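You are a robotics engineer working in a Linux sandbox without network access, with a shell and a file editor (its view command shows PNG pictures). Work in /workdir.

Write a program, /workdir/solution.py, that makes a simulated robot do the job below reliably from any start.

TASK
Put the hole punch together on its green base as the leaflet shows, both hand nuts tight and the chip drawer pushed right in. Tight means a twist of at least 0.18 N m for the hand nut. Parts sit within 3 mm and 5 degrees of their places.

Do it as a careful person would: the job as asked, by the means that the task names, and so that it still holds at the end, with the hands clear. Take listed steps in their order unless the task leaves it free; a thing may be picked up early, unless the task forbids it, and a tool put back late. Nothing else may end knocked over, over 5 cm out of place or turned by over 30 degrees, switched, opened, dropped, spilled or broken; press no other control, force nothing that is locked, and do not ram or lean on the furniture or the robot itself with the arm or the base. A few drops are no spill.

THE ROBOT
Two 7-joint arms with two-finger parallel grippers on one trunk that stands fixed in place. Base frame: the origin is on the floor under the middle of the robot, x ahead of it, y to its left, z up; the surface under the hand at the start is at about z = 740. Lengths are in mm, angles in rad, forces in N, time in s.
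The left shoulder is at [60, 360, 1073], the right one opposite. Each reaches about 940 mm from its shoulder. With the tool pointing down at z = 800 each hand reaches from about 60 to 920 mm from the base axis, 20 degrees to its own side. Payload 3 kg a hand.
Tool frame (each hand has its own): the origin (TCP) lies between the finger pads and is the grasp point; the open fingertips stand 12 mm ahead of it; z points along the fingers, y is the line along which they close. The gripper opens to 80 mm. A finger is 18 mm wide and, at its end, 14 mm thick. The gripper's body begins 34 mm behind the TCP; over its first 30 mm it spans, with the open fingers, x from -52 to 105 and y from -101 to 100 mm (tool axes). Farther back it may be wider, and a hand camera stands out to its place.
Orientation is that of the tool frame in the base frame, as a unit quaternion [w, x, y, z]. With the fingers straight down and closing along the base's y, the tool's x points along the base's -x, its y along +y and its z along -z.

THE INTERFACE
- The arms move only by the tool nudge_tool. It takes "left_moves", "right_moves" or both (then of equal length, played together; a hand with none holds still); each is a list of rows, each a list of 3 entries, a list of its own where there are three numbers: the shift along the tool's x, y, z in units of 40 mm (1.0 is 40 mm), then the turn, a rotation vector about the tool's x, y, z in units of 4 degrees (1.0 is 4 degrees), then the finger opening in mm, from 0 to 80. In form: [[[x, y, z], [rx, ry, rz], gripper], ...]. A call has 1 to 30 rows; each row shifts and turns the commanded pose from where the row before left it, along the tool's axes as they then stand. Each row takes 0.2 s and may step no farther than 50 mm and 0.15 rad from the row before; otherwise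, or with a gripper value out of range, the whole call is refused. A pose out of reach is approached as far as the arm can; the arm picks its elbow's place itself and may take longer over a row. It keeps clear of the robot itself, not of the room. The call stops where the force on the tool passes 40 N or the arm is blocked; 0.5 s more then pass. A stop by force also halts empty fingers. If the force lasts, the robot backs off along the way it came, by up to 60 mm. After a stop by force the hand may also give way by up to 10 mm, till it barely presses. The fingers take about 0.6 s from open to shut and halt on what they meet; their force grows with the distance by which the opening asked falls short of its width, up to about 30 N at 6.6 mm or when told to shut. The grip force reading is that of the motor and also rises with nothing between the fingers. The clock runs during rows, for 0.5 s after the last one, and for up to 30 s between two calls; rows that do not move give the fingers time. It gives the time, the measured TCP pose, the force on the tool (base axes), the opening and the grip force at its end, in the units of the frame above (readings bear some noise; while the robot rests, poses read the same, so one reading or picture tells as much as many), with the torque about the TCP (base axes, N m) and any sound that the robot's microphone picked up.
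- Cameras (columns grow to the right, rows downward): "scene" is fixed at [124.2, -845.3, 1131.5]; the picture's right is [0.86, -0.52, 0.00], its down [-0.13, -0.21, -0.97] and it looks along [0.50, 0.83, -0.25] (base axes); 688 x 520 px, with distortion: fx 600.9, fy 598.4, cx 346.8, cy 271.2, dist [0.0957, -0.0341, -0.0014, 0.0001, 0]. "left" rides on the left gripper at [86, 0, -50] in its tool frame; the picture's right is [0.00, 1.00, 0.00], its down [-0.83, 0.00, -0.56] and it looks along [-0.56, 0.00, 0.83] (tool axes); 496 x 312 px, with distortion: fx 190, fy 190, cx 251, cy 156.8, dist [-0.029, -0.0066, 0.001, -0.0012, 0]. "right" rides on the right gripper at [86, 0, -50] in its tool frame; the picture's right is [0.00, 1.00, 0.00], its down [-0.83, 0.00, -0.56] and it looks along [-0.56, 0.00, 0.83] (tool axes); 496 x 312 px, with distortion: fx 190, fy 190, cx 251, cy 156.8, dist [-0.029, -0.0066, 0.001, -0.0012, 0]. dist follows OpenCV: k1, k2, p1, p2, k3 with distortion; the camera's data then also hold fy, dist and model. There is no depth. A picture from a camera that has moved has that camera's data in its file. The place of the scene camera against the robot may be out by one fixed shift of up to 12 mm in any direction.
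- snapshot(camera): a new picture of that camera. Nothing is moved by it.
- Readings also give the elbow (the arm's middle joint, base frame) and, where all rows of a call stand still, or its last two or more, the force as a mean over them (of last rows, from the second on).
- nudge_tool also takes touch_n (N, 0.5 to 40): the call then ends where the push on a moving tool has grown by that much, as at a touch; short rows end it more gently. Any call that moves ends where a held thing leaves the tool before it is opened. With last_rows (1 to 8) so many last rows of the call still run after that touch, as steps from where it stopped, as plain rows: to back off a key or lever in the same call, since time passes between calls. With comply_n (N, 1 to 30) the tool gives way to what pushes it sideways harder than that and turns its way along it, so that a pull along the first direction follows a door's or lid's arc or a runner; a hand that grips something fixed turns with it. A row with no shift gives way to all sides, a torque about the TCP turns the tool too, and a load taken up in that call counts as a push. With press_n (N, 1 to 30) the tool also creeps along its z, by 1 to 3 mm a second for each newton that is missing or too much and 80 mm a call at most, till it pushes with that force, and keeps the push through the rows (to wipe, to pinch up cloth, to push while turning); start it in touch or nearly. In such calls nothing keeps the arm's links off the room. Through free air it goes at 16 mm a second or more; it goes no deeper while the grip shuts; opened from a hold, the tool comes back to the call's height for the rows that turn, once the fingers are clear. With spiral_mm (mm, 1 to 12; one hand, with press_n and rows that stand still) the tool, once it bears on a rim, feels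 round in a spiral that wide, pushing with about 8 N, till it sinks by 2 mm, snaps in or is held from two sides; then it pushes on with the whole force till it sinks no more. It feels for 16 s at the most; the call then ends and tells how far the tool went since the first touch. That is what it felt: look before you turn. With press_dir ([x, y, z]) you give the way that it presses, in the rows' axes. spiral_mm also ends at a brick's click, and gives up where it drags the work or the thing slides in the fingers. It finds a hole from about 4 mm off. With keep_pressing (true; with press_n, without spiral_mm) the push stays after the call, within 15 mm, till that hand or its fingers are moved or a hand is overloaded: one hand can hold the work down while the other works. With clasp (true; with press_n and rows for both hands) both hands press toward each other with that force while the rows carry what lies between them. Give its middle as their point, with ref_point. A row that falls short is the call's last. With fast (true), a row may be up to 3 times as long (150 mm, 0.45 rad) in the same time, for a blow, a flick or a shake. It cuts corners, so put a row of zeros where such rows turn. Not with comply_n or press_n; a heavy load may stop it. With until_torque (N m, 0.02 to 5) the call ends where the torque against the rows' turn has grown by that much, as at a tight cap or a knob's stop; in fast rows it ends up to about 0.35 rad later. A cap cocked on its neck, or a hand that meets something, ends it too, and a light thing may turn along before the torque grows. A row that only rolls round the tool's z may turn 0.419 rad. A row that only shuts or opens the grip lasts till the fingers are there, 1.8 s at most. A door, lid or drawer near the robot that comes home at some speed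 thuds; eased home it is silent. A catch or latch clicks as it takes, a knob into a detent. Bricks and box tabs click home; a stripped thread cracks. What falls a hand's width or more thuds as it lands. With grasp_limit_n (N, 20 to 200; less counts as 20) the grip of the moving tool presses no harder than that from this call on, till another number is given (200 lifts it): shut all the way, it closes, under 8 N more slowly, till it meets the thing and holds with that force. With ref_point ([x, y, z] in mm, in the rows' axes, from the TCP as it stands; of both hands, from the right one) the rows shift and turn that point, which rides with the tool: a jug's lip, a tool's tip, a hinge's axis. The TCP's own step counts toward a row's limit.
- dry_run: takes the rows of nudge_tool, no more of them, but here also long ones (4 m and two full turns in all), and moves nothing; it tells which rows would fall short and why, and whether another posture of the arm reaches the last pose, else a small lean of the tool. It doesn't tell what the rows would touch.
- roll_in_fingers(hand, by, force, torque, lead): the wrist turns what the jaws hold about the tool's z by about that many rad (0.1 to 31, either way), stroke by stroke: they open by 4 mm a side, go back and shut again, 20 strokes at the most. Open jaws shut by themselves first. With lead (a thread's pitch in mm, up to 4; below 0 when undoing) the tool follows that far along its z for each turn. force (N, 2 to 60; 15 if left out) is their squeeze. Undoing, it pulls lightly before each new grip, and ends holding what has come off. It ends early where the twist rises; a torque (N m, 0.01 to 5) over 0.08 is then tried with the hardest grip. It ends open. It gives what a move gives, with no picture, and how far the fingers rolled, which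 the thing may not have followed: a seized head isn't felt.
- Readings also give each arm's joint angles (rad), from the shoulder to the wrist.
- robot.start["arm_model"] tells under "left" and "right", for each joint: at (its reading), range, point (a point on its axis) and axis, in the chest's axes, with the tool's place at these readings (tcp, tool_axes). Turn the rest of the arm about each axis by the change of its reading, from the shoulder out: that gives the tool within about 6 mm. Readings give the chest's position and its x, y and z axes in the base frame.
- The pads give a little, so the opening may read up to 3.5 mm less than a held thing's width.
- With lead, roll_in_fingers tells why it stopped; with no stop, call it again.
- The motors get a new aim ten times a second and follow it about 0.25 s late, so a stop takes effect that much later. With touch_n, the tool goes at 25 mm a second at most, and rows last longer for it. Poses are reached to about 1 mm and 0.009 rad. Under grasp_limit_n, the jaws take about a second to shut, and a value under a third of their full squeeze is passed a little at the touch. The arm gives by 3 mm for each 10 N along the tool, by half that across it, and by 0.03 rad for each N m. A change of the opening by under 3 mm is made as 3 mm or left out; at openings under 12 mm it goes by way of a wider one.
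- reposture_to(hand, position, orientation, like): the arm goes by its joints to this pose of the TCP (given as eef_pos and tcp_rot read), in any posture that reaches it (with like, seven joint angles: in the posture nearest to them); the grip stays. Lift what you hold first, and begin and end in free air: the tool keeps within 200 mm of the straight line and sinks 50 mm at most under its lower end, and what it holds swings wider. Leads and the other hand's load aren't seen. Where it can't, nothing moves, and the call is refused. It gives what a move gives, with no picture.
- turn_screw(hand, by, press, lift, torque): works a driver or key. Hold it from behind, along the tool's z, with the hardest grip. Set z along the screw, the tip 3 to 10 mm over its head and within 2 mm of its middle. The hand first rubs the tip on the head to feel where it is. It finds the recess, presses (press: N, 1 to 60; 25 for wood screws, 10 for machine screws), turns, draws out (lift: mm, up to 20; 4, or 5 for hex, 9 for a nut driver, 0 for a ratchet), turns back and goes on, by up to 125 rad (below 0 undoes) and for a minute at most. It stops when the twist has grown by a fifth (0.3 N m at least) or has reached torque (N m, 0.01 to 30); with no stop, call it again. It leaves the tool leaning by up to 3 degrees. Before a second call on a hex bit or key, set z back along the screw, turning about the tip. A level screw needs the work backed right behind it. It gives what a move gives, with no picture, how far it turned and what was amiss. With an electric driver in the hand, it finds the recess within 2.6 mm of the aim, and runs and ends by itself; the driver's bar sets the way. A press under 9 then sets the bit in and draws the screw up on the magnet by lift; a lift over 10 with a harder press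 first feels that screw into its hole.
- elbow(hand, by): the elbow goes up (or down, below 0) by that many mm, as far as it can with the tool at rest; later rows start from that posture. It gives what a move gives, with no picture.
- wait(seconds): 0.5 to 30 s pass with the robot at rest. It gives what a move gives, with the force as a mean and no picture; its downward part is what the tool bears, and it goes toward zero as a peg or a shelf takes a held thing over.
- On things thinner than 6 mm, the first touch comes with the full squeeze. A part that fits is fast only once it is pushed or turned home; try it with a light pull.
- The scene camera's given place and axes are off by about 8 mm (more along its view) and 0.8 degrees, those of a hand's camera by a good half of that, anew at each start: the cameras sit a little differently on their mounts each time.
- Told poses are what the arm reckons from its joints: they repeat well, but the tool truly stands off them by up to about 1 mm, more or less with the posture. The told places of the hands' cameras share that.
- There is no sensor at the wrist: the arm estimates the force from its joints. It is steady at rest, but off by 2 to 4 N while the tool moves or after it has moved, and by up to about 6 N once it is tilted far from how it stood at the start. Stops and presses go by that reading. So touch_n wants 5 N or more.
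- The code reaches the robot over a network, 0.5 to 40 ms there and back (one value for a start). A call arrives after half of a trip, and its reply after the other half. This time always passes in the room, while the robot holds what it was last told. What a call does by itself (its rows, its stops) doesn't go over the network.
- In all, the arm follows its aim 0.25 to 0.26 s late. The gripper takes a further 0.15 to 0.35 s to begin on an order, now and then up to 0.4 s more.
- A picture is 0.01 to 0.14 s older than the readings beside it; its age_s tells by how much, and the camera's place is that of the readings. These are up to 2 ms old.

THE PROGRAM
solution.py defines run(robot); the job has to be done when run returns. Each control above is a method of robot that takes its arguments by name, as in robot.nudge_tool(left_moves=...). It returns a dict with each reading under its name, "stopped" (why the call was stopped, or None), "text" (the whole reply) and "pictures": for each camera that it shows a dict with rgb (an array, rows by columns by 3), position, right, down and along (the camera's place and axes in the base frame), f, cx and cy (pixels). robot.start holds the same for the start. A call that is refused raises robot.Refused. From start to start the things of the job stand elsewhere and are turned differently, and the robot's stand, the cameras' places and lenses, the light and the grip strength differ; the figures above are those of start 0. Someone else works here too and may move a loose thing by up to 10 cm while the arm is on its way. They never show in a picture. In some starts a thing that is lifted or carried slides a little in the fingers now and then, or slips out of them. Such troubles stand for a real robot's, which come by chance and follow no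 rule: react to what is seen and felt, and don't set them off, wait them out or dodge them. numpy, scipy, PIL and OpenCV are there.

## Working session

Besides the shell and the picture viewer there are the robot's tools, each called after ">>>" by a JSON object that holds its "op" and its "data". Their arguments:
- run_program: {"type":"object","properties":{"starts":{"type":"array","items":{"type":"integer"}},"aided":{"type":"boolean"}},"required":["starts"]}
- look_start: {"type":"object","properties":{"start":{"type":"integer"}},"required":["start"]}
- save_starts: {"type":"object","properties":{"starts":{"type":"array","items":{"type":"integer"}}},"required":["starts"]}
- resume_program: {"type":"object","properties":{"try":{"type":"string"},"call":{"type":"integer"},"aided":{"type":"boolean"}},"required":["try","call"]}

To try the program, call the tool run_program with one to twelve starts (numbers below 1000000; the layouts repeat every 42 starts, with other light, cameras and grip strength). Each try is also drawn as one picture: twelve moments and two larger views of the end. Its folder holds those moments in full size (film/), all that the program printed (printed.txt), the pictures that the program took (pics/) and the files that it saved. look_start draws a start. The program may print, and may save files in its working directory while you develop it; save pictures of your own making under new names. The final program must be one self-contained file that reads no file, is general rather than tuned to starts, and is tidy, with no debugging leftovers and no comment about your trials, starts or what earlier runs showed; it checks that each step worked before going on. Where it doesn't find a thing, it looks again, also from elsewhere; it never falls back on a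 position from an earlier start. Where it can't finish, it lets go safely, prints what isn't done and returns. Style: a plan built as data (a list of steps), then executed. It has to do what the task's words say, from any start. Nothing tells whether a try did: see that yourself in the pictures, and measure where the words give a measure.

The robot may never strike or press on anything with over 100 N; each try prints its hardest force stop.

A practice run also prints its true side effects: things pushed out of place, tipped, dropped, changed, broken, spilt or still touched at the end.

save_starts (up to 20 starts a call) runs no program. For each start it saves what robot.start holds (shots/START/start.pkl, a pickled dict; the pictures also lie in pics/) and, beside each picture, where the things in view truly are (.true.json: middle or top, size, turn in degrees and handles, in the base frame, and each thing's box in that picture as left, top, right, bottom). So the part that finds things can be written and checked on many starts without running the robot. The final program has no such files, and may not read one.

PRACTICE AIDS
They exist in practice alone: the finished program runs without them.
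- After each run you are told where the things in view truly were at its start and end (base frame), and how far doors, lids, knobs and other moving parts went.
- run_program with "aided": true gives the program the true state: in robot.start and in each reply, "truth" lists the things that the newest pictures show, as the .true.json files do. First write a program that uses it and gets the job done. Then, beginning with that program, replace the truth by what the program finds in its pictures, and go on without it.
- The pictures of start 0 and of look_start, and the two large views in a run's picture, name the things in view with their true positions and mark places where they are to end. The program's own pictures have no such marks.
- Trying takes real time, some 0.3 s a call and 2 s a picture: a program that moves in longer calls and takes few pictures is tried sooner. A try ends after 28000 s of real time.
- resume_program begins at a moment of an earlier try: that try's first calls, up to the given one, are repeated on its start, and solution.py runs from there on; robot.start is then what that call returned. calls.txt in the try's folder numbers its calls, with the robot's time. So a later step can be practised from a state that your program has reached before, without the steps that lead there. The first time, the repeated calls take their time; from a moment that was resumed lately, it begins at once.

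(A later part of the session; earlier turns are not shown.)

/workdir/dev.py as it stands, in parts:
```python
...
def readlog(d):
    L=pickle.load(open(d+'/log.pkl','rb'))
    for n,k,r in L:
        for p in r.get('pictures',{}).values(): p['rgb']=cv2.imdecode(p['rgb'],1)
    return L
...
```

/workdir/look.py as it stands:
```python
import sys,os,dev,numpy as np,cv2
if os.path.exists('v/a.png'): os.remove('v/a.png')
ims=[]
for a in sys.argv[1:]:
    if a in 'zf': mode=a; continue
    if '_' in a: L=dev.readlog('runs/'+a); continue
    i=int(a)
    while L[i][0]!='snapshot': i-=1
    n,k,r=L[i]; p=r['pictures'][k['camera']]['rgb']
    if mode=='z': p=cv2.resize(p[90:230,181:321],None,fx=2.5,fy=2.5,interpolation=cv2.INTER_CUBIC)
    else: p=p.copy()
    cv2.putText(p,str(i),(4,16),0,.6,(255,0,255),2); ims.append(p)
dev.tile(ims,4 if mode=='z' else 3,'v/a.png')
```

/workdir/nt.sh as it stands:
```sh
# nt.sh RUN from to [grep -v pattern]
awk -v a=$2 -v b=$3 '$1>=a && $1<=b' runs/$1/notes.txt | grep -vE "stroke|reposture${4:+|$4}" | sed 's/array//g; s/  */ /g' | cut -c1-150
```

View /workdir/v/a.png

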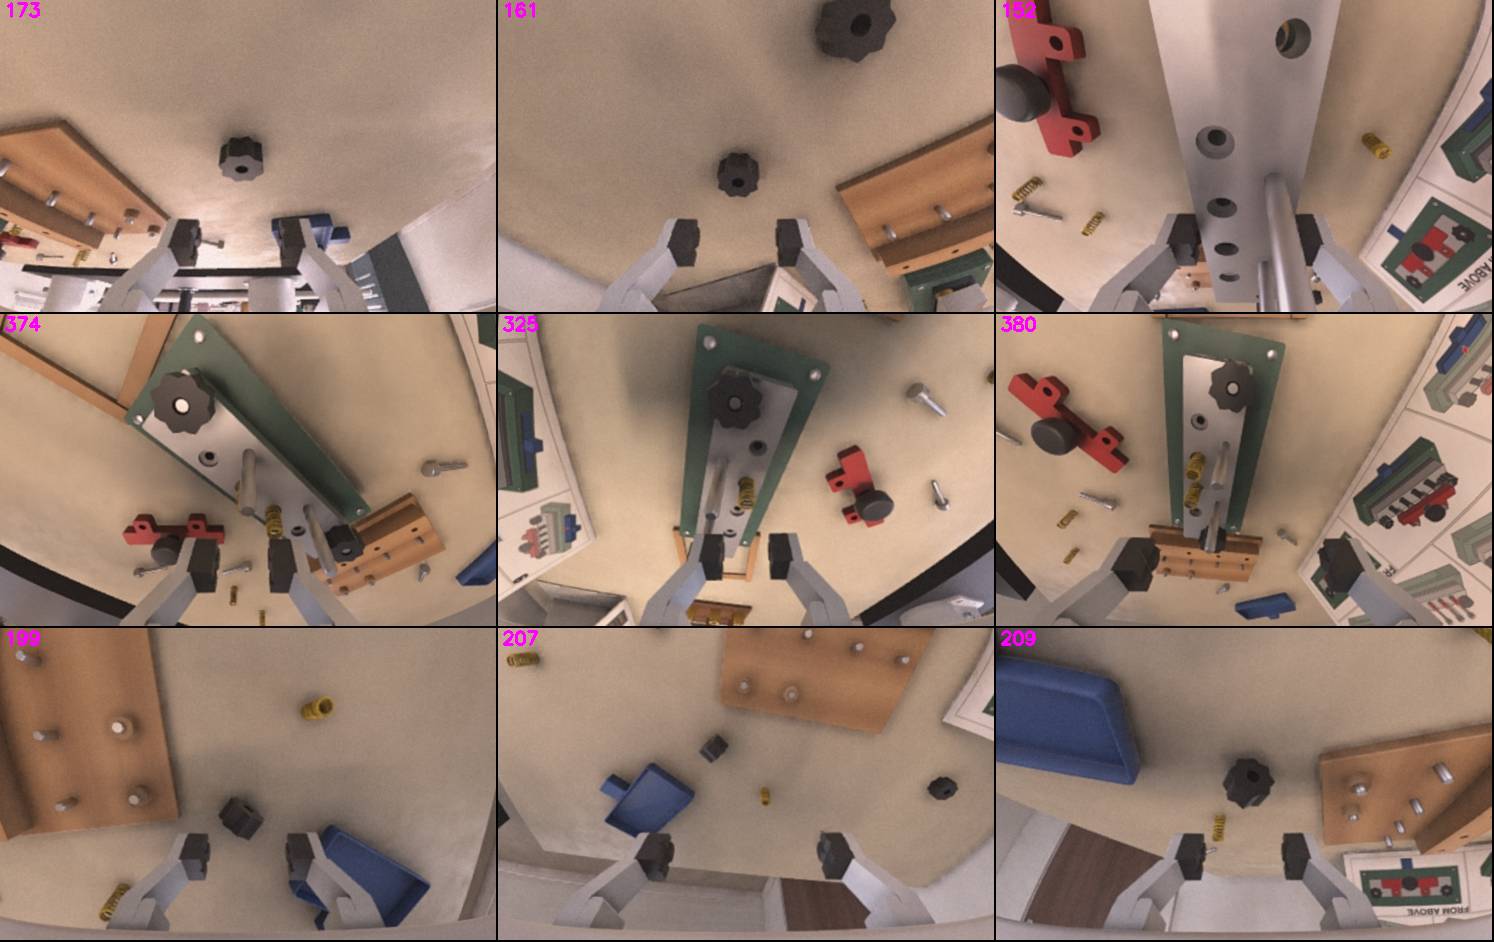

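```bash
cd /workdir && echo == 14; grep -n "STEP drop a pin" runs/028_start14/notes.txt; a=$(grep "STEP drop a pin" runs/028_start14/notes.txt | cut -d' ' -f1);  sh nt.sh 028_start14 $a $((a+100)) "correction|refit (press|chip)| off |at grip" | head -64; echo == 22;  a=$(grep "STEP drop a pin" runs/028_start22/notes.txt | cut -d' ' -f1);  sh nt.sh 028_start22 $a 999 "correction| off |at grip" | head -70
```

```text
== 14
287:402 STEP drop a pin through each spring
402 refit spring 0.47 [569.6 47. 803.5] [ 0.1 0. -2.5] tilt 0
402 TRUE [571.0, 47.0, 806.0] est [569.5 47. 806. ] yaw 57.0 tilt 0
402 STEP drop a pin through each spring
402 MOVE pin fit right [ 613.7 -265.7 753.3] -> [569.5 -49. 779. ] w 14 26.0 cost 0 0 0
405 refit pin 0.13 [ 613.2 -268. 753.3] [-0.5 -2.4 0. ] tilt 84
408 width 12.8 [0.9 1. 0.2]
411 in hand 0.12 [0.7 0.7 0.7] [-0.2 -0. 0.2]
413 in hand 0.12 [0.8 0.8 0.8] [-0.3 -0. 0.3]
413 TRUE [569.0, -48.0, 848.0] est [568.4 -48.9 847.3] yaw 160.0 tilt 1
414 insert 0 27.0 of 27.0 [ -0.2 1.7 -27. ] [-1.7 0.6 0.1] 
417 refit pin 0.34 [569.1 -48.6 802.4] [-0.4 0.4 -1.1] tilt 1
417 TRUE [569.0, -49.0, 804.0] est [569.5 -49. 803.5] yaw 164.0 tilt 0
417 MOVE pin fit left [ 356.5 -221.6 745.3] -> [569.5 47. 779. ] w 14 26.0 cost 0 1 0
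420 refit pin 0.27 [ 356.7 -222. 745.3] [ 0.1 -0.4 -0. ] tilt 84
423 width 12.8 [-1.5 1.8 2.3]
428 in hand 0.14 [-0.1 -0.7 -0.1] [ 0.6 0. -0.5]
430 in hand 0.13 [-0.1 -0.5 -0.1] [ 0.4 -0. -0.3]
430 TRUE [569.0, 45.0, 848.0] est [568.9 45.8 847.5] yaw -15.0 tilt 0
431 insert 0 27.5 of 27.0 [ 0.9 -0.3 -27.5] [-2.5 1.2 2.2] 
434 refit pin 0.16 [569.7 47. 802.7] [ 0.2 0. -0.8] tilt 1
434 TRUE [570.0, 48.0, 804.0] est [569.5 47. 803.5] yaw -16.0 tilt 0
434 MOVE pin fit left [ 420.4 -227.8 745.3] -> [569.5 -17. 779. ] w 14 26.0 cost 1 2 0
438 refit pin 0.22 [ 419.6 -227.8 745.3] [-0.8 0. 0. ] tilt 84
441 width 12.8 [-3.8 -0.2 0.2]
446 in hand 0.20 [0.5 0.2 0.6] [-0.1 -0. 0. ]
448 in hand 0.19 [0.8 0.1 0.8] [ 0.1 0. -0.1]
448 TRUE [570.0, -19.0, 846.0] est [569.5 -18.4 847. ] yaw -4.0 tilt 1
449 insert 0 28.0 of 27.0 [ 1.1 -0.3 -28. ] [-3. 0.6 2. ] 
452 refit pin 0.00 [569.4 -17. 804. ] [-0. -0. 0.5] tilt 0
452 refit pin 0.00 [568.9 -18.6 819.9] [-1.5 0.1 -0.2] tilt 0
452 look_around [570.4 -18.8 820.2]
454 travel True None [569.4 -20.3 904.3] [570.4 -18.8 907.7]
459 found pin 1
459 TRUE [569.0, -49.0, 804.0] est [700.9 -82.4 764.4] yaw 164.0 tilt 0
459 MOVE pin fit right [330.1 20.7 742.2] -> [569.5 15. 779. ] w 14 26.0 cost 3 1 0
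461 refit pin 0.40 [328.2 22.3 741.9] [-1.9 1.6 -0.3] tilt 84
464 width 12.8 [-1.3 -5.6 1.6]
468 travel True None [567.1 6.6 875.9] [566.5 3.9 868.5]
469 in hand 0.16 [-4.7 -0.7 -0.4] [ 0.5 -3.2 -0.2]
470 SOUND heard: thud
471 in hand 0.18 [ 1.5 -0. 1.4] [ 0.2 0. -0.2]
473 TRUE [569.0, 14.0, 862.0] est [569.2 15.1 846.9] yaw -178.0 tilt 23
474 insert 0 26.6 of 27.0 [ -0. 1.3 -26.6] [-1.2 -0.4 0.8] 
477 refit pin 0.00 [569.4 15.2 805.7] [-0.1 0.2 2.2] tilt 0
477 refit pin 0.00 [569.1 16.1 822.6] [-0.2 -0.4 0.1] tilt 1
477 look_around [569.3 16.5 822.5]
484 found pin 2 (([513., 15., 766.]), 0.08)
484 TRUE [569.0, -49.0, 804.0] est [700.8 -82.3 764.4] yaw 164.0 tilt 0
== 22
449 refit spring 0.20 [569.9 51.7 805.1] [ 0.7 -0.6 -0.9] tilt 1
449 TRUE [570.0, 51.0, 806.0] est [569.2 52.4 806. ] yaw 82.0 tilt 0
449 STEP drop a pin through each spring
449 MOVE pin fit left [446.7 51.6 745.4] -> [569.2 148.4 779. ] w 14 26.0 cost 0 0 0
451 refit pin 0.40 [446.6 51.2 745.3] [-0.1 -0.4 -0.1] tilt 84
454 width 12.9 [-0.3 1.9 -0.6]
459 in hand 0.16 [-0. 0.7 0. ] [-0.7 0. 0.7]
461 in hand 0.16 [0.2 0.7 0.3] [-0.7 -0. 0.6]
461 TRUE [569.0, 146.0, 847.0] est [568.5 146.9 846.6] yaw 1.0 tilt 1
462 insert 0 28.0 of 27.0 [ 0.4 -1.2 -28. ] [-1.6 1.3 0.4] 
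465 refit pin 0.33 [569. 148. 803.3] [-0.2 -0.4 -0.2] tilt 1
465 TRUE [570.0, 147.0, 804.0] est [569.2 148.4 803.5] yaw 3.0 tilt 0
465 MOVE pin fit right [ 497.3 -261.1 745.4] -> [569.2 52.4 779. ] w 14 26.0 cost 0 0 0
468 refit pin 0.40 [ 497.6 -261.6 745.3] [ 0.2 -0.4 -0.1] tilt 84
471 width 12.9 [-1.3 -0.2 -1.7]
476 in hand 0.18 [ 0.2 -0.6 0.2] [ 0.5 0. -0.5]
478 in hand 0.16 [-0.2 -0.6 -0.1] [ 0.5 -0. -0.4]
480 TRUE [570.0, 52.0, 847.0] est [569.8 52.1 846.8] yaw 164.0 tilt 0
481 insert 0 26.5 of 27.0 [ 0.3 0.8 -26.5] [ 0.1 -1.9 0.8] 
484 refit pin 0.37 [570.2 52.8 802.8] [ 1. 0.5 -0.7] tilt 1
484 TRUE [570.0, 52.0, 804.0] est [569.2 52.4 803.5] yaw 165.0 tilt 0
484 MOVE pin fit right [424.2 -49.1 745.3] -> [569.2 116.4 779. ] w 14 26.0 cost 1 1 1
486 refit pin 0.30 [424.2 -50.8 745.3] [ 0. -1.7 -0. ] tilt 84
489 width 12.9 [-1. -0.5 -1. ]
492 in hand 0.26 [ 4.9 -0.2 -0.5] [ 0.1 3.8 -0.1]
494 in hand 0.20 [ 0.3 -0.2 0.4] [ 0.2 -0. -0.1]
496 TRUE [570.0, 116.0, 848.0] est [569.3 115.3 847. ] yaw 60.0 tilt 1
497 insert 0 26.8 of 27.0 [ 0.7 -0. -26.8] [-1. -3. 0.5] 
500 refit pin 0.12 [568.6 117.4 803.9] [-0.6 1. 0.4] tilt 1
500 TRUE [570.0, 115.0, 804.0] est [569.2 116.4 803.5] yaw 60.0 tilt 0
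500 MOVE pin fit left [354.3 -75. 745.3] -> [569.2 84.4 779. ] w 14 26.0 cost 0 2 2
507 refit pin 0.35 [354.3 -76.2 745.3] [ 0. -1.3 0. ] tilt 84
510 width 12.8 [-1.5 2. -1.1]
515 in hand 0.27 [ 5.1 -0.9 -0.5] [ 0.4 2.9 -0.3]
517 in hand 0.16 [ 0.6 -0.7 0.7] [ 0.2 -0. -0.2]
519 TRUE [571.0, 83.0, 849.0] est [569.1 84. 848. ] yaw 59.0 tilt 1
520 insert 0 28.3 of 27.0 [ 0.5 -1.1 -28.3] [ 0.3 3.2 -1.2] 
523 refit pin 0.30 [569.7 84.1 803.7] [ 0.5 -0.3 0.2] tilt 1
523 TRUE [570.0, 84.0, 804.0] est [569.2 84.4 803.5] yaw 61.0 tilt 0
523 STEP slip the press bar over the posts
523 MOVE press bar fit left [670.2 60. 758.9] -> [569.2 100.4 828. ] w 35 47.0 cost 0 0 0
525 refit press bar 0.29 [670.3 59.8 759. ] [ 0. -0.2 0. ] tilt 0
528 width 35.1 [-0.3 2.5 -1.2]
531 in hand 0.44 [ 0.2 -0. 0.8] [ 0. 0.4 -0. ]
533 in hand 0.46 [ 0.2 -0. 0.7] [ 0. 0.5 -0. ]
533 TRUE [577.0, 99.0, 872.0] est [576.6 99.5 872.4] yaw -90.0 tilt 1
534 insert 0 26.2 of 25.0 [ -0.7 -1.1 -26.2] [-0.2 1.6 -1.4] 
537 refit press bar 0.33 [575.9 99.2 846.4] [-0.1 -1.2 -0.6] tilt 1
537 TRUE [577.0, 99.0, 847.0] est [576. 100.4 847. ] yaw -90.0 tilt 0
537 STEP start the chip drawer in its slot
537 MOVE chip drawer fit right [ 609.7 -267.5 748. ] -> [527.2 100.3 741. ] w 24 36.0 cost 0 4 0
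543 refit chip drawer 0.34 [ 609.5 -268.6 748. ] [-0.2 -1.1 -0. ] tilt 0
546 width 23.6 [-1.5 0.2 0.2]
549 in hand 0.62 [0.1 0.4 0.2] [ 0.1 -0.3 -0.1]
551 in hand 0.61 [0.1 0.2 0.1] [ 0. -0.3 -0. ]
551 TRUE [484.0, 100.0, 749.0] est [484.4 100.5 749.2] yaw -90.0 tilt 0
552 insert 0 44.6 of 44.0 [44.6 -0.3 0.5] [-2.2 -0.3 0.5] 
555 refit chip drawer 0.37 [527. 100.2 750.2] [-0.8 -0.1 1.2] tilt 3
555 TRUE [527.0, 100.0, 750.0] est [527.7 100.3 749. ] yaw -90.0 tilt 2
555 STEP push the chip drawer right in
555 push 0.042836368520571884
558 pushed [ -0.3 -58.1 13.6] [-12.7 1.3 -0.5] None
561 refit chip drawer 0.01 [559.2 100.2 748. ] [ 1.5 -0.2 -2. ] tilt 0
561 TRUE [558.0, 100.0, 750.0] est [557.7 100.4 750. ] yaw -90.0 tilt 0
562 travel True None [ 377.1 478.2 1079. ] [ 380. 480. 1080.]
562 END real 1432 s, in calls 1330 s
```

```bash
cd /workdir && for s in 11 14 22; do echo == $s; grep -A1 stroke runs/028_start$s/notes.txt | sed 's/  */ /g' | awk '/stroke/{ if ($3>=21 || $4<85) printf "\n%s", substr($0,1,70)} /TRUE/{printf " | z %s yaw %s",$5,$(NF-2)}' | grep -v "^ |" | cut -c1-110; done
```

```text
== 11

195 stroke 10 37 944 29.3 [ 0.7 -3.1 0.2] 0.24 [-0.3 -0.3 -0.2] stoppe | z 806.0] yaw -137.0
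218 stroke 21 91 1941 29.1 [-8.2 4.7 2.3] 0.28 [-1.6 0.2 -1. ] None | z 806.0] yaw 133.0
221 stroke 22 7 1948 28.0 [ 0.4 -0.5 0.4] 0.1 [ 0.4 0.2 -1. ] stopped  | z 806.0] yaw 127.0
224 stroke 23 90 2038 28.4 [-2.6 1.5 1.6] 0.26 [-1.1 0.7 -0.1] None | z 805.0] yaw 39.0
227 stroke 24 90 2129 28.8 [-5.5 0.8 1.5] 0.18 [-1.6 0.2 0.2] None | z 805.0] yaw -52.0
230 stroke 25 70 2198 27.9 [0.3 0.2 0.3] -0.05 [-1.1 0.1 0.1] stopped  | z 805.0] yaw -115.0
233 stroke 26 1 2199 28.0 [ 0. -1.4 1.7] 0.03 [-0.4 0.7 -0.9] stopped  | z 805.0] yaw -116.0
242 stroke 0 5 5 29.0 [ 0.2 -1.7 -0.2] 0.02 [-1.5 0.1 0.2] stopped in 
248 stroke 3 8 194 29.3 [-0.2 -2.6 -0.8] 0.05 [-0.2 -1. 0.1] stopped i
268 stroke 13 48 1054 28.1 [-0.6 0.6 -1.4] 0.18 [-0.3 -1.6 -0.3] stopp | z 807.0] yaw 174.0
285 stroke 21 91 1779 28.1 [-4.5 -0.6 1.5] 0.14 [-0.2 -1.1 0.1] None | z 806.0] yaw 83.0
288 stroke 22 91 1869 29.1 [ 1.2 0.5 -0.2] 0.04 [ 0.1 -1. -0.7] None | z 806.0] yaw -7.0
291 stroke 23 90 1960 28.0 [-3.1 -2.1 -0.7] 0.02 [-0.1 -1.1 -0.4] None | z 806.0] yaw -98.0
294 stroke 24 90 2050 29.0 [ 0.4 -0.6 -0.5] 0.01 [ 0.2 -1. -0.1] None | z 805.0] yaw 172.0
297 stroke 25 22 2072 28.0 [ 0.4 -0.5 0. ] -0.01 [-0.5 -1. -0.3] stopp | z 805.0] yaw 150.0
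300 stroke 26 91 2163 29.1 [ 0.2 -2. -1.4] 0.19 [-0.3 -1.3 -1.3] None | z 805.0] yaw 60.0
303 stroke 27 29 2192 28.0 [-1.2 -1.2 -0.5] -0.43 [-0.3 -1.1 0.1] stop | z 805.0] yaw 33.0
306 stroke 28 1 2193 28.6 [ 0.6 -0.3 0.8] 0.05 [-0.6 -1.1 0.3] stopped | z 805.0] yaw 33.0
== 14
220 stroke 21 90 1991 28.2 [4.7 1.8 0.8] -0.01 [1.4 1.2 0.1] None | z 806.0] yaw -134.0
223 stroke 22 90 2081 29.1 [ 3.6 0.1 -0.4] 0.15 [ 1.7 1.2 -1. ] None | z 805.0] yaw 138.0
226 stroke 23 90 2170 28.2 [2.8 0.3 0.2] 0.18 [ 1.1 1. -0.3] None | z 805.0] yaw 47.0
229 stroke 24 90 2260 29.1 [-1.9 -0.5 0.4] 0.22 [-0.5 -0.9 0.4] None | z 805.0] yaw 30.0
232 stroke 25 91 2351 29.1 [-2.2 -0.2 1.6] 0.15 [-0.3 -0.6 0.1] None | z 805.0] yaw 30.0
235 stroke 26 0 2351 28.2 [-1.9 0.4 1.5] -0.11 [1.1 1.1 0.3] stopped i | z 805.0] yaw 30.0
238 stroke 27 89 2441 29.1 [-0.2 -1.5 0.5] 0.2 [-0.1 -0.4 0.5] None | z 805.0] yaw 30.0
241 stroke 28 90 2530 29.1 [ 0.2 -0.3 -0.9] 0.29 [-0.4 -0.4 0.5] None | z 805.0] yaw 30.0
244 stroke 29 90 2621 29.1 [-2.3 -1.4 2.4] 0.15 [-0.8 -1.4 0.9] None | z 805.0] yaw 30.0
247 stroke 30 90 2710 29.4 [ 2.1 -1. 2.7] 0.19 [0.2 0. 0.4] None | z 805.0] yaw 29.0
250 stroke 31 90 2800 29.4 [-1.6 -1.5 -0.8] 0.5 [-0.1 -0.3 -0.3] None | z 805.0] yaw 29.0
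253 stroke 32 2 2802 28.5 [ 0.7 -1.1 0. ] -0.09 [ 1.3 0.5 -0.5] stoppe | z 805.0] yaw 29.0
256 stroke 33 54 2856 29.1 [-1.5 -2.7 0.8] -0.24 [1.1 1. 0.3] stopped  | z 805.0] yaw 29.0 | z 806.0] yaw -64.
308 stroke 21 90 1992 29.4 [-2. 0. 1.] -0.1 [-0.9 -0. -0.4] None | z 806.0] yaw -155.0
311 stroke 22 91 2082 28.2 [-6.7 -2.8 2.1] 0.0 [-1.5 -0.4 -0.7] None | z 805.0] yaw 115.0
314 stroke 23 90 2173 29.1 [-9. -2.4 3.3] 0.13 [-1.6 -0.6 -0. ] None | z 805.0] yaw 25.0
317 stroke 24 16 2189 28.2 [-0.9 -2.2 0.5] -0.39 [ 0.1 -0.5 -1.1] stop | z 805.0] yaw 10.0
320 stroke 25 17 2206 28.2 [ 0.3 -1.2 3. ] -0.22 [-0.1 -0.1 0.2] stopp | z 805.0] yaw 10.0
== 22
207 stroke 21 90 1991 29.3 [0.9 2.9 0.4] 0.09 [0.2 0.1 0.5] None | z 806.0] yaw -8.0
210 stroke 22 90 2081 28.2 [-1.5 1. -0.6] 0.13 [-0.1 -0.5 -0.2] None | z 805.0] yaw -98.0
213 stroke 23 91 2172 28.9 [-1.4 0.3 -0.2] 0.22 [-0.1 -0.6 -0.5] None | z 805.0] yaw -180.0
216 stroke 24 37 2209 28.2 [-0.3 1.4 -0.6] -0.06 [-0.5 0.9 -0.1] stopp | z 805.0] yaw 170.0
219 stroke 25 5 2215 28.2 [-0.5 1.6 -0.5] -0.04 [-0.2 0. -0.4] stopped | z 805.0] yaw 165.0 | z 806.0] yaw -10
270 stroke 21 90 1993 29.3 [-1.5 0.4 -0.3] 0.12 [ 0.2 -0.9 -0. ] None | z 806.0] yaw 170.0
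273 stroke 22 91 2084 28.1 [ 0.3 0.9 -0.4] 0.02 [ 0.4 -0.6 -0.1] None | z 805.0] yaw 80.0
276 stroke 23 0 2084 29.3 [-1.6 1.8 -0.5] 0.15 [ 0.1 -1. -0.7] stopped | z 805.0] yaw 80.0
279 stroke 24 89 2174 29.3 [ 2.9 -2.4 -0.5] 0.14 [ 0.8 -0. 0.3] None | z 805.0] yaw -7.0
282 stroke 25 90 2264 29.0 [ 2.1 -0.5 -0.3] 0.28 [ 1.4 0.4 -0.4] None | z 805.0] yaw -18.0
285 stroke 26 90 2353 28.9 [1.3 0.5 0.8] 0.23 [ 0.4 -0.7 0.1] None | z 805.0] yaw -18.0
288 stroke 27 90 2444 28.9 [ 1.9 -0.2 2.3] 0.35 [ 0.2 -1.2 0.1] None | z 805.0] yaw -19.0
291 stroke 28 90 2534 28.8 [ 4.4 -1.9 -0.2] 0.41 [ 0.8 -0.3 -0.3] None | z 805.0] yaw -19.0
294 stroke 29 90 2624 28.9 [ 3.2 -0.2 -1. ] 0.41 [ 0.4 -0.9 0.7] None | z 805.0] yaw -20.0
297 stroke 30 48 2672 28.2 [ 0.9 0.4 -1. ] 0.13 [-0. 0.9 0.2] stopped  | z 805.0] yaw -20.0
300 stroke 31 90 2761 28.8 [-0.8 -0.3 1.1] 0.25 [ 0.6 -0.4 0.6] None | z 805.0] yaw -20.0
303 stroke 32 90 2852 28.8 [ 2.2 -1.3 -0.9] 0.46 [ 0.7 -0.4 1. ] None | z 805.0] yaw -20.0
306 stroke 33 90 2942 28.8 [ 2.9 -0.5 -0.7] 0.51 [ 0.7 -0.5 0.2] None | z 805.0] yaw -20.0
```

```bash
cd /workdir && sh nt.sh 028_start14 322 402 "correction|refit (press|chip)| off |at grip|in hand" | head -40; python look.py z 028_start14 402 413 417 430 434 446 448 452; sed -n 254,260p runs/028_start14/calls.txt
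```

```text
323 STEP stand a spring in each counterbore
323 MOVE spring fit right [ 673.7 -190.4 753. ] -> [569.5 15. 793. ] w 12 24.0 cost 0 0 0
325 refit spring 0.61 [ 673.4 -190.7 753. ] [-0.3 -0.3 0. ] tilt 0
328 width 11.2 [-0.7 0.4 0.8]
339 TRUE [569.0, 16.0, 815.0] est [568.8 15. 814.3] yaw -95.0 tilt 1
340 insert feel 10.5 of 8.0 [ 3.4 2.3 -10.5] [-1.3 -2.1 0. ] it sank and bears again, or is held from two sides; the com
343 refit spring 0.20 [569.8 14.8 805.2] [ 0.3 -0.2 -0.8] tilt 1
343 TRUE [570.0, 15.0, 806.0] est [569.5 15. 806. ] yaw -82.0 tilt 0
343 MOVE spring fit right [356.5 72.2 753. ] -> [569.5 -17. 793. ] w 12 24.0 cost 0 0 0
345 refit spring 0.61 [356.3 72.1 752.3] [-0.1 -0.1 -0.7] tilt 3
348 width 10.9 [-1.4 -2. 2. ]
352 TRUE [569.0, -16.0, 815.0] est [569.5 -17.3 814.2] yaw 25.0 tilt 0
353 insert feel 9.7 of 8.0 [-1.1 -1. -9.7] [-0.4 0.6 1.4] it sank and bears again, or is held from two sides; the com
356 refit spring 0.44 [568. -17.9 805.8] [-1.5 -0.9 -0.2] tilt 0
356 TRUE [569.0, -18.0, 806.0] est [569.5 -17. 806. ] yaw 22.0 tilt 0
356 MOVE spring fit right [478.1 -77.2 750.4] -> [569.5 -49. 793. ] w 12 24.0 cost 3 0 1
358 refit spring 0.56 [480.1 -76.6 753. ] [2. 0.6 2.6] tilt 0
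361 width 10.9 [ 1.1 -1. 1.4]
366 TRUE [569.0, -48.0, 815.0] est [569.1 -49.2 814.5] yaw -68.0 tilt 1
367 insert feel 13.4 of 8.0 [ 3.8 5.5 -13.4] [3.2 2.6 7.6] 
373 TRUE [570.0, -48.0, 821.0] est [569.9 -48.3 814.6] yaw -53.0 tilt 18
374 insert feel 15.4 of 8.0 [ 0.3 2.5 -15.4] [ 0.1 -1. 0.7] it sank and bears again, or is held from two sides; the com
377 refit spring 0.64 [568.8 -49.6 804. ] [-0.6 -0.6 -2. ] tilt 1
377 TRUE [569.0, -49.0, 806.0] est [569.5 -49. 806. ] yaw -55.0 tilt 0
377 MOVE spring fit right [ 833.2 -323.3 753. ] -> [569.5 47. 793. ] w 12 24.0 cost 3 0 1
379 refit spring 0.51 [ 832.9 -323.2 753. ] [-0.3 0.1 0. ] tilt 0
382 width 10.2 [-0.1 -2.4 0.8]
391 TRUE [569.0, 48.0, 813.0] est [569.9 46.6 813. ] yaw 51.0 tilt 0
392 insert feel 12.8 of 8.0 [ -1.2 -0.5 -12.8] [4.3 3.4 8. ] 
398 TRUE [571.0, 46.0, 818.0] est [570.2 46.4 813.3] yaw 56.0 tilt 4
399 insert feel 13.3 of 8.0 [ -0.1 1.8 -13.3] [-1.6 -2.4 0.4] it sank and bears again, or is held from two sides; the com
402 refit spring 0.47 [569.6 47. 803.5] [ 0.1 0. -2.5] tilt 0
402 TRUE [571.0, 47.0, 806.0] est [569.5 47. 806. ] yaw 57.0 tilt 0
402 STEP drop a pin through each spring
402 MOVE pin fit right [ 613.7 -265.7 753.3] -> [569.5 -49. 779. ] w 14 26.0 cost 0 0 0
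254 496.8 s snapshot
255 498.1 s nudge_tool
256 502.0 s nudge_tool
257 502.0 s snapshot
258 503.2 s nudge_tool
259 504.3 s nudge_tool
260 508.9 s nudge_tool
```

View /workdir/v/a.png

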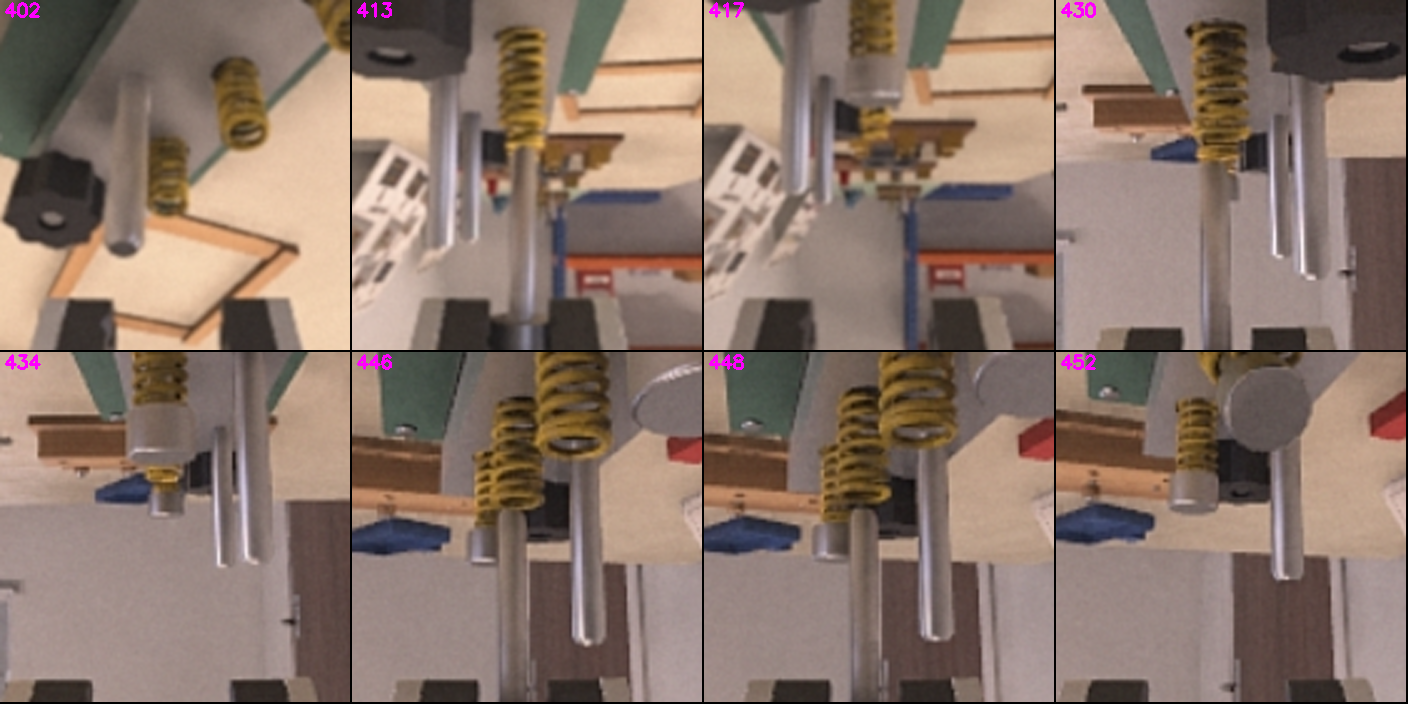

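```bash
cd /workdir && python - <<'E'
import dev,numpy as np
L=dev.readlog('runs/028_start14')
for i in range(446,460):
    n,k,r=L[i]
    T=[(t['name'][-6:],[int(c) for c in t['centre']],t['tilt']) for t in r.get('truth',[]) if t['name'] in('return spring','punch pin') and abs(t['centre'][0]-570)<90 and abs(t['centre'][1])<40]
    print(i,n,np.round(r.get('left_eef_pos',[]),1),r.get('left_width'),r.get('left_wrist_force'),str(r['stopped'])[:30],T if n=='snapshot' else '')
print(L[449][2]['left_tcp_rot'],L[449][1]['left_moves'][-2:],L[450][1],L[451][1])
E
python look.py f 028_start14 448 452 455 457 459 469
```

```text
446 snapshot [] None None None [('spring', [570, 15, 806], 0), ('ch pin', [568, -17, 845], 1), ('spring', [569, -18, 806], 0)]
447 nudge_tool [567.1  -9.5 868.1] 12.8 [-2.4, 1.3, 1.5] None 
448 snapshot [] None None None [('spring', [570, 15, 806], 0), ('ch pin', [570, -19, 846], 1), ('spring', [569, -18, 806], 0)]
449 nudge_tool [567.1  -9.3 840.8] 12.8 [-3.0, 0.6, 2.0] None 
450 nudge_tool [567.2  -9.3 840.8] 25.9 [-2.4, 0.6, 2.1] None 
451 nudge_tool [567.1  -8.9 882.9] 25.9 [-2.7, 1.0, 0.3] None 
452 snapshot [] None None None [('spring', [569, 15, 806], 3), ('ch pin', [569, -2, 812], 45), ('spring', [570, -10, 804], 50)]
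453 nudge_tool [ 378.4  478.8 1079.1] 25.9 [-0.1, -1.6, 1.3] None 
454 nudge_tool [ 378.   479.2 1079.1] 25.9 [-0.4, 0.2, 0.6] None 
455 snapshot [] None None None [('spring', [569, 15, 806], 3), ('ch pin', [569, -2, 812], 45), ('spring', [570, -10, 804], 50)]
456 nudge_tool [ 377.9  479.3 1079. ] 25.9 [0.0, -0.4, 1.0] None 
457 reposture_to [ 378.   479.3 1079. ] 25.9 [0.5, -0.4, 1.2] None 
458 nudge_tool [ 378.   479.3 1079. ] 25.9 [0.0, 0.8, 0.7] None 
459 snapshot [] None None None [('spring', [569, 15, 806], 3), ('ch pin', [569, -2, 812], 45), ('spring', [570, -10, 804], 50)]
[0.285, 0.568, 0.74, -0.22] [[[0.08395, 0.00025, 0.092625], [0.0, -0.0, -0.0], 0.0], [[0.0, 0.0, 0.0], [0.0, -0.0, -0.0], 0.0]] {'left_moves': [[[0.0, 0.0, 0.0], [0.0, 0.0, -0.0], 26.0]]} {'left_moves': [[[-0.23345, -0.0024000000000000002, -0.260775], [-0.0, 0.0, -0.0], 26.0], [[-0.23345, -0.0024000000000000002, -0.260775], [0.0, 0.0, 0.0], 26.0], [[-0.23345, -0.0024000000000000002, -0.260775], [0.0, 0.0, 0.0], 26.0]]}
```

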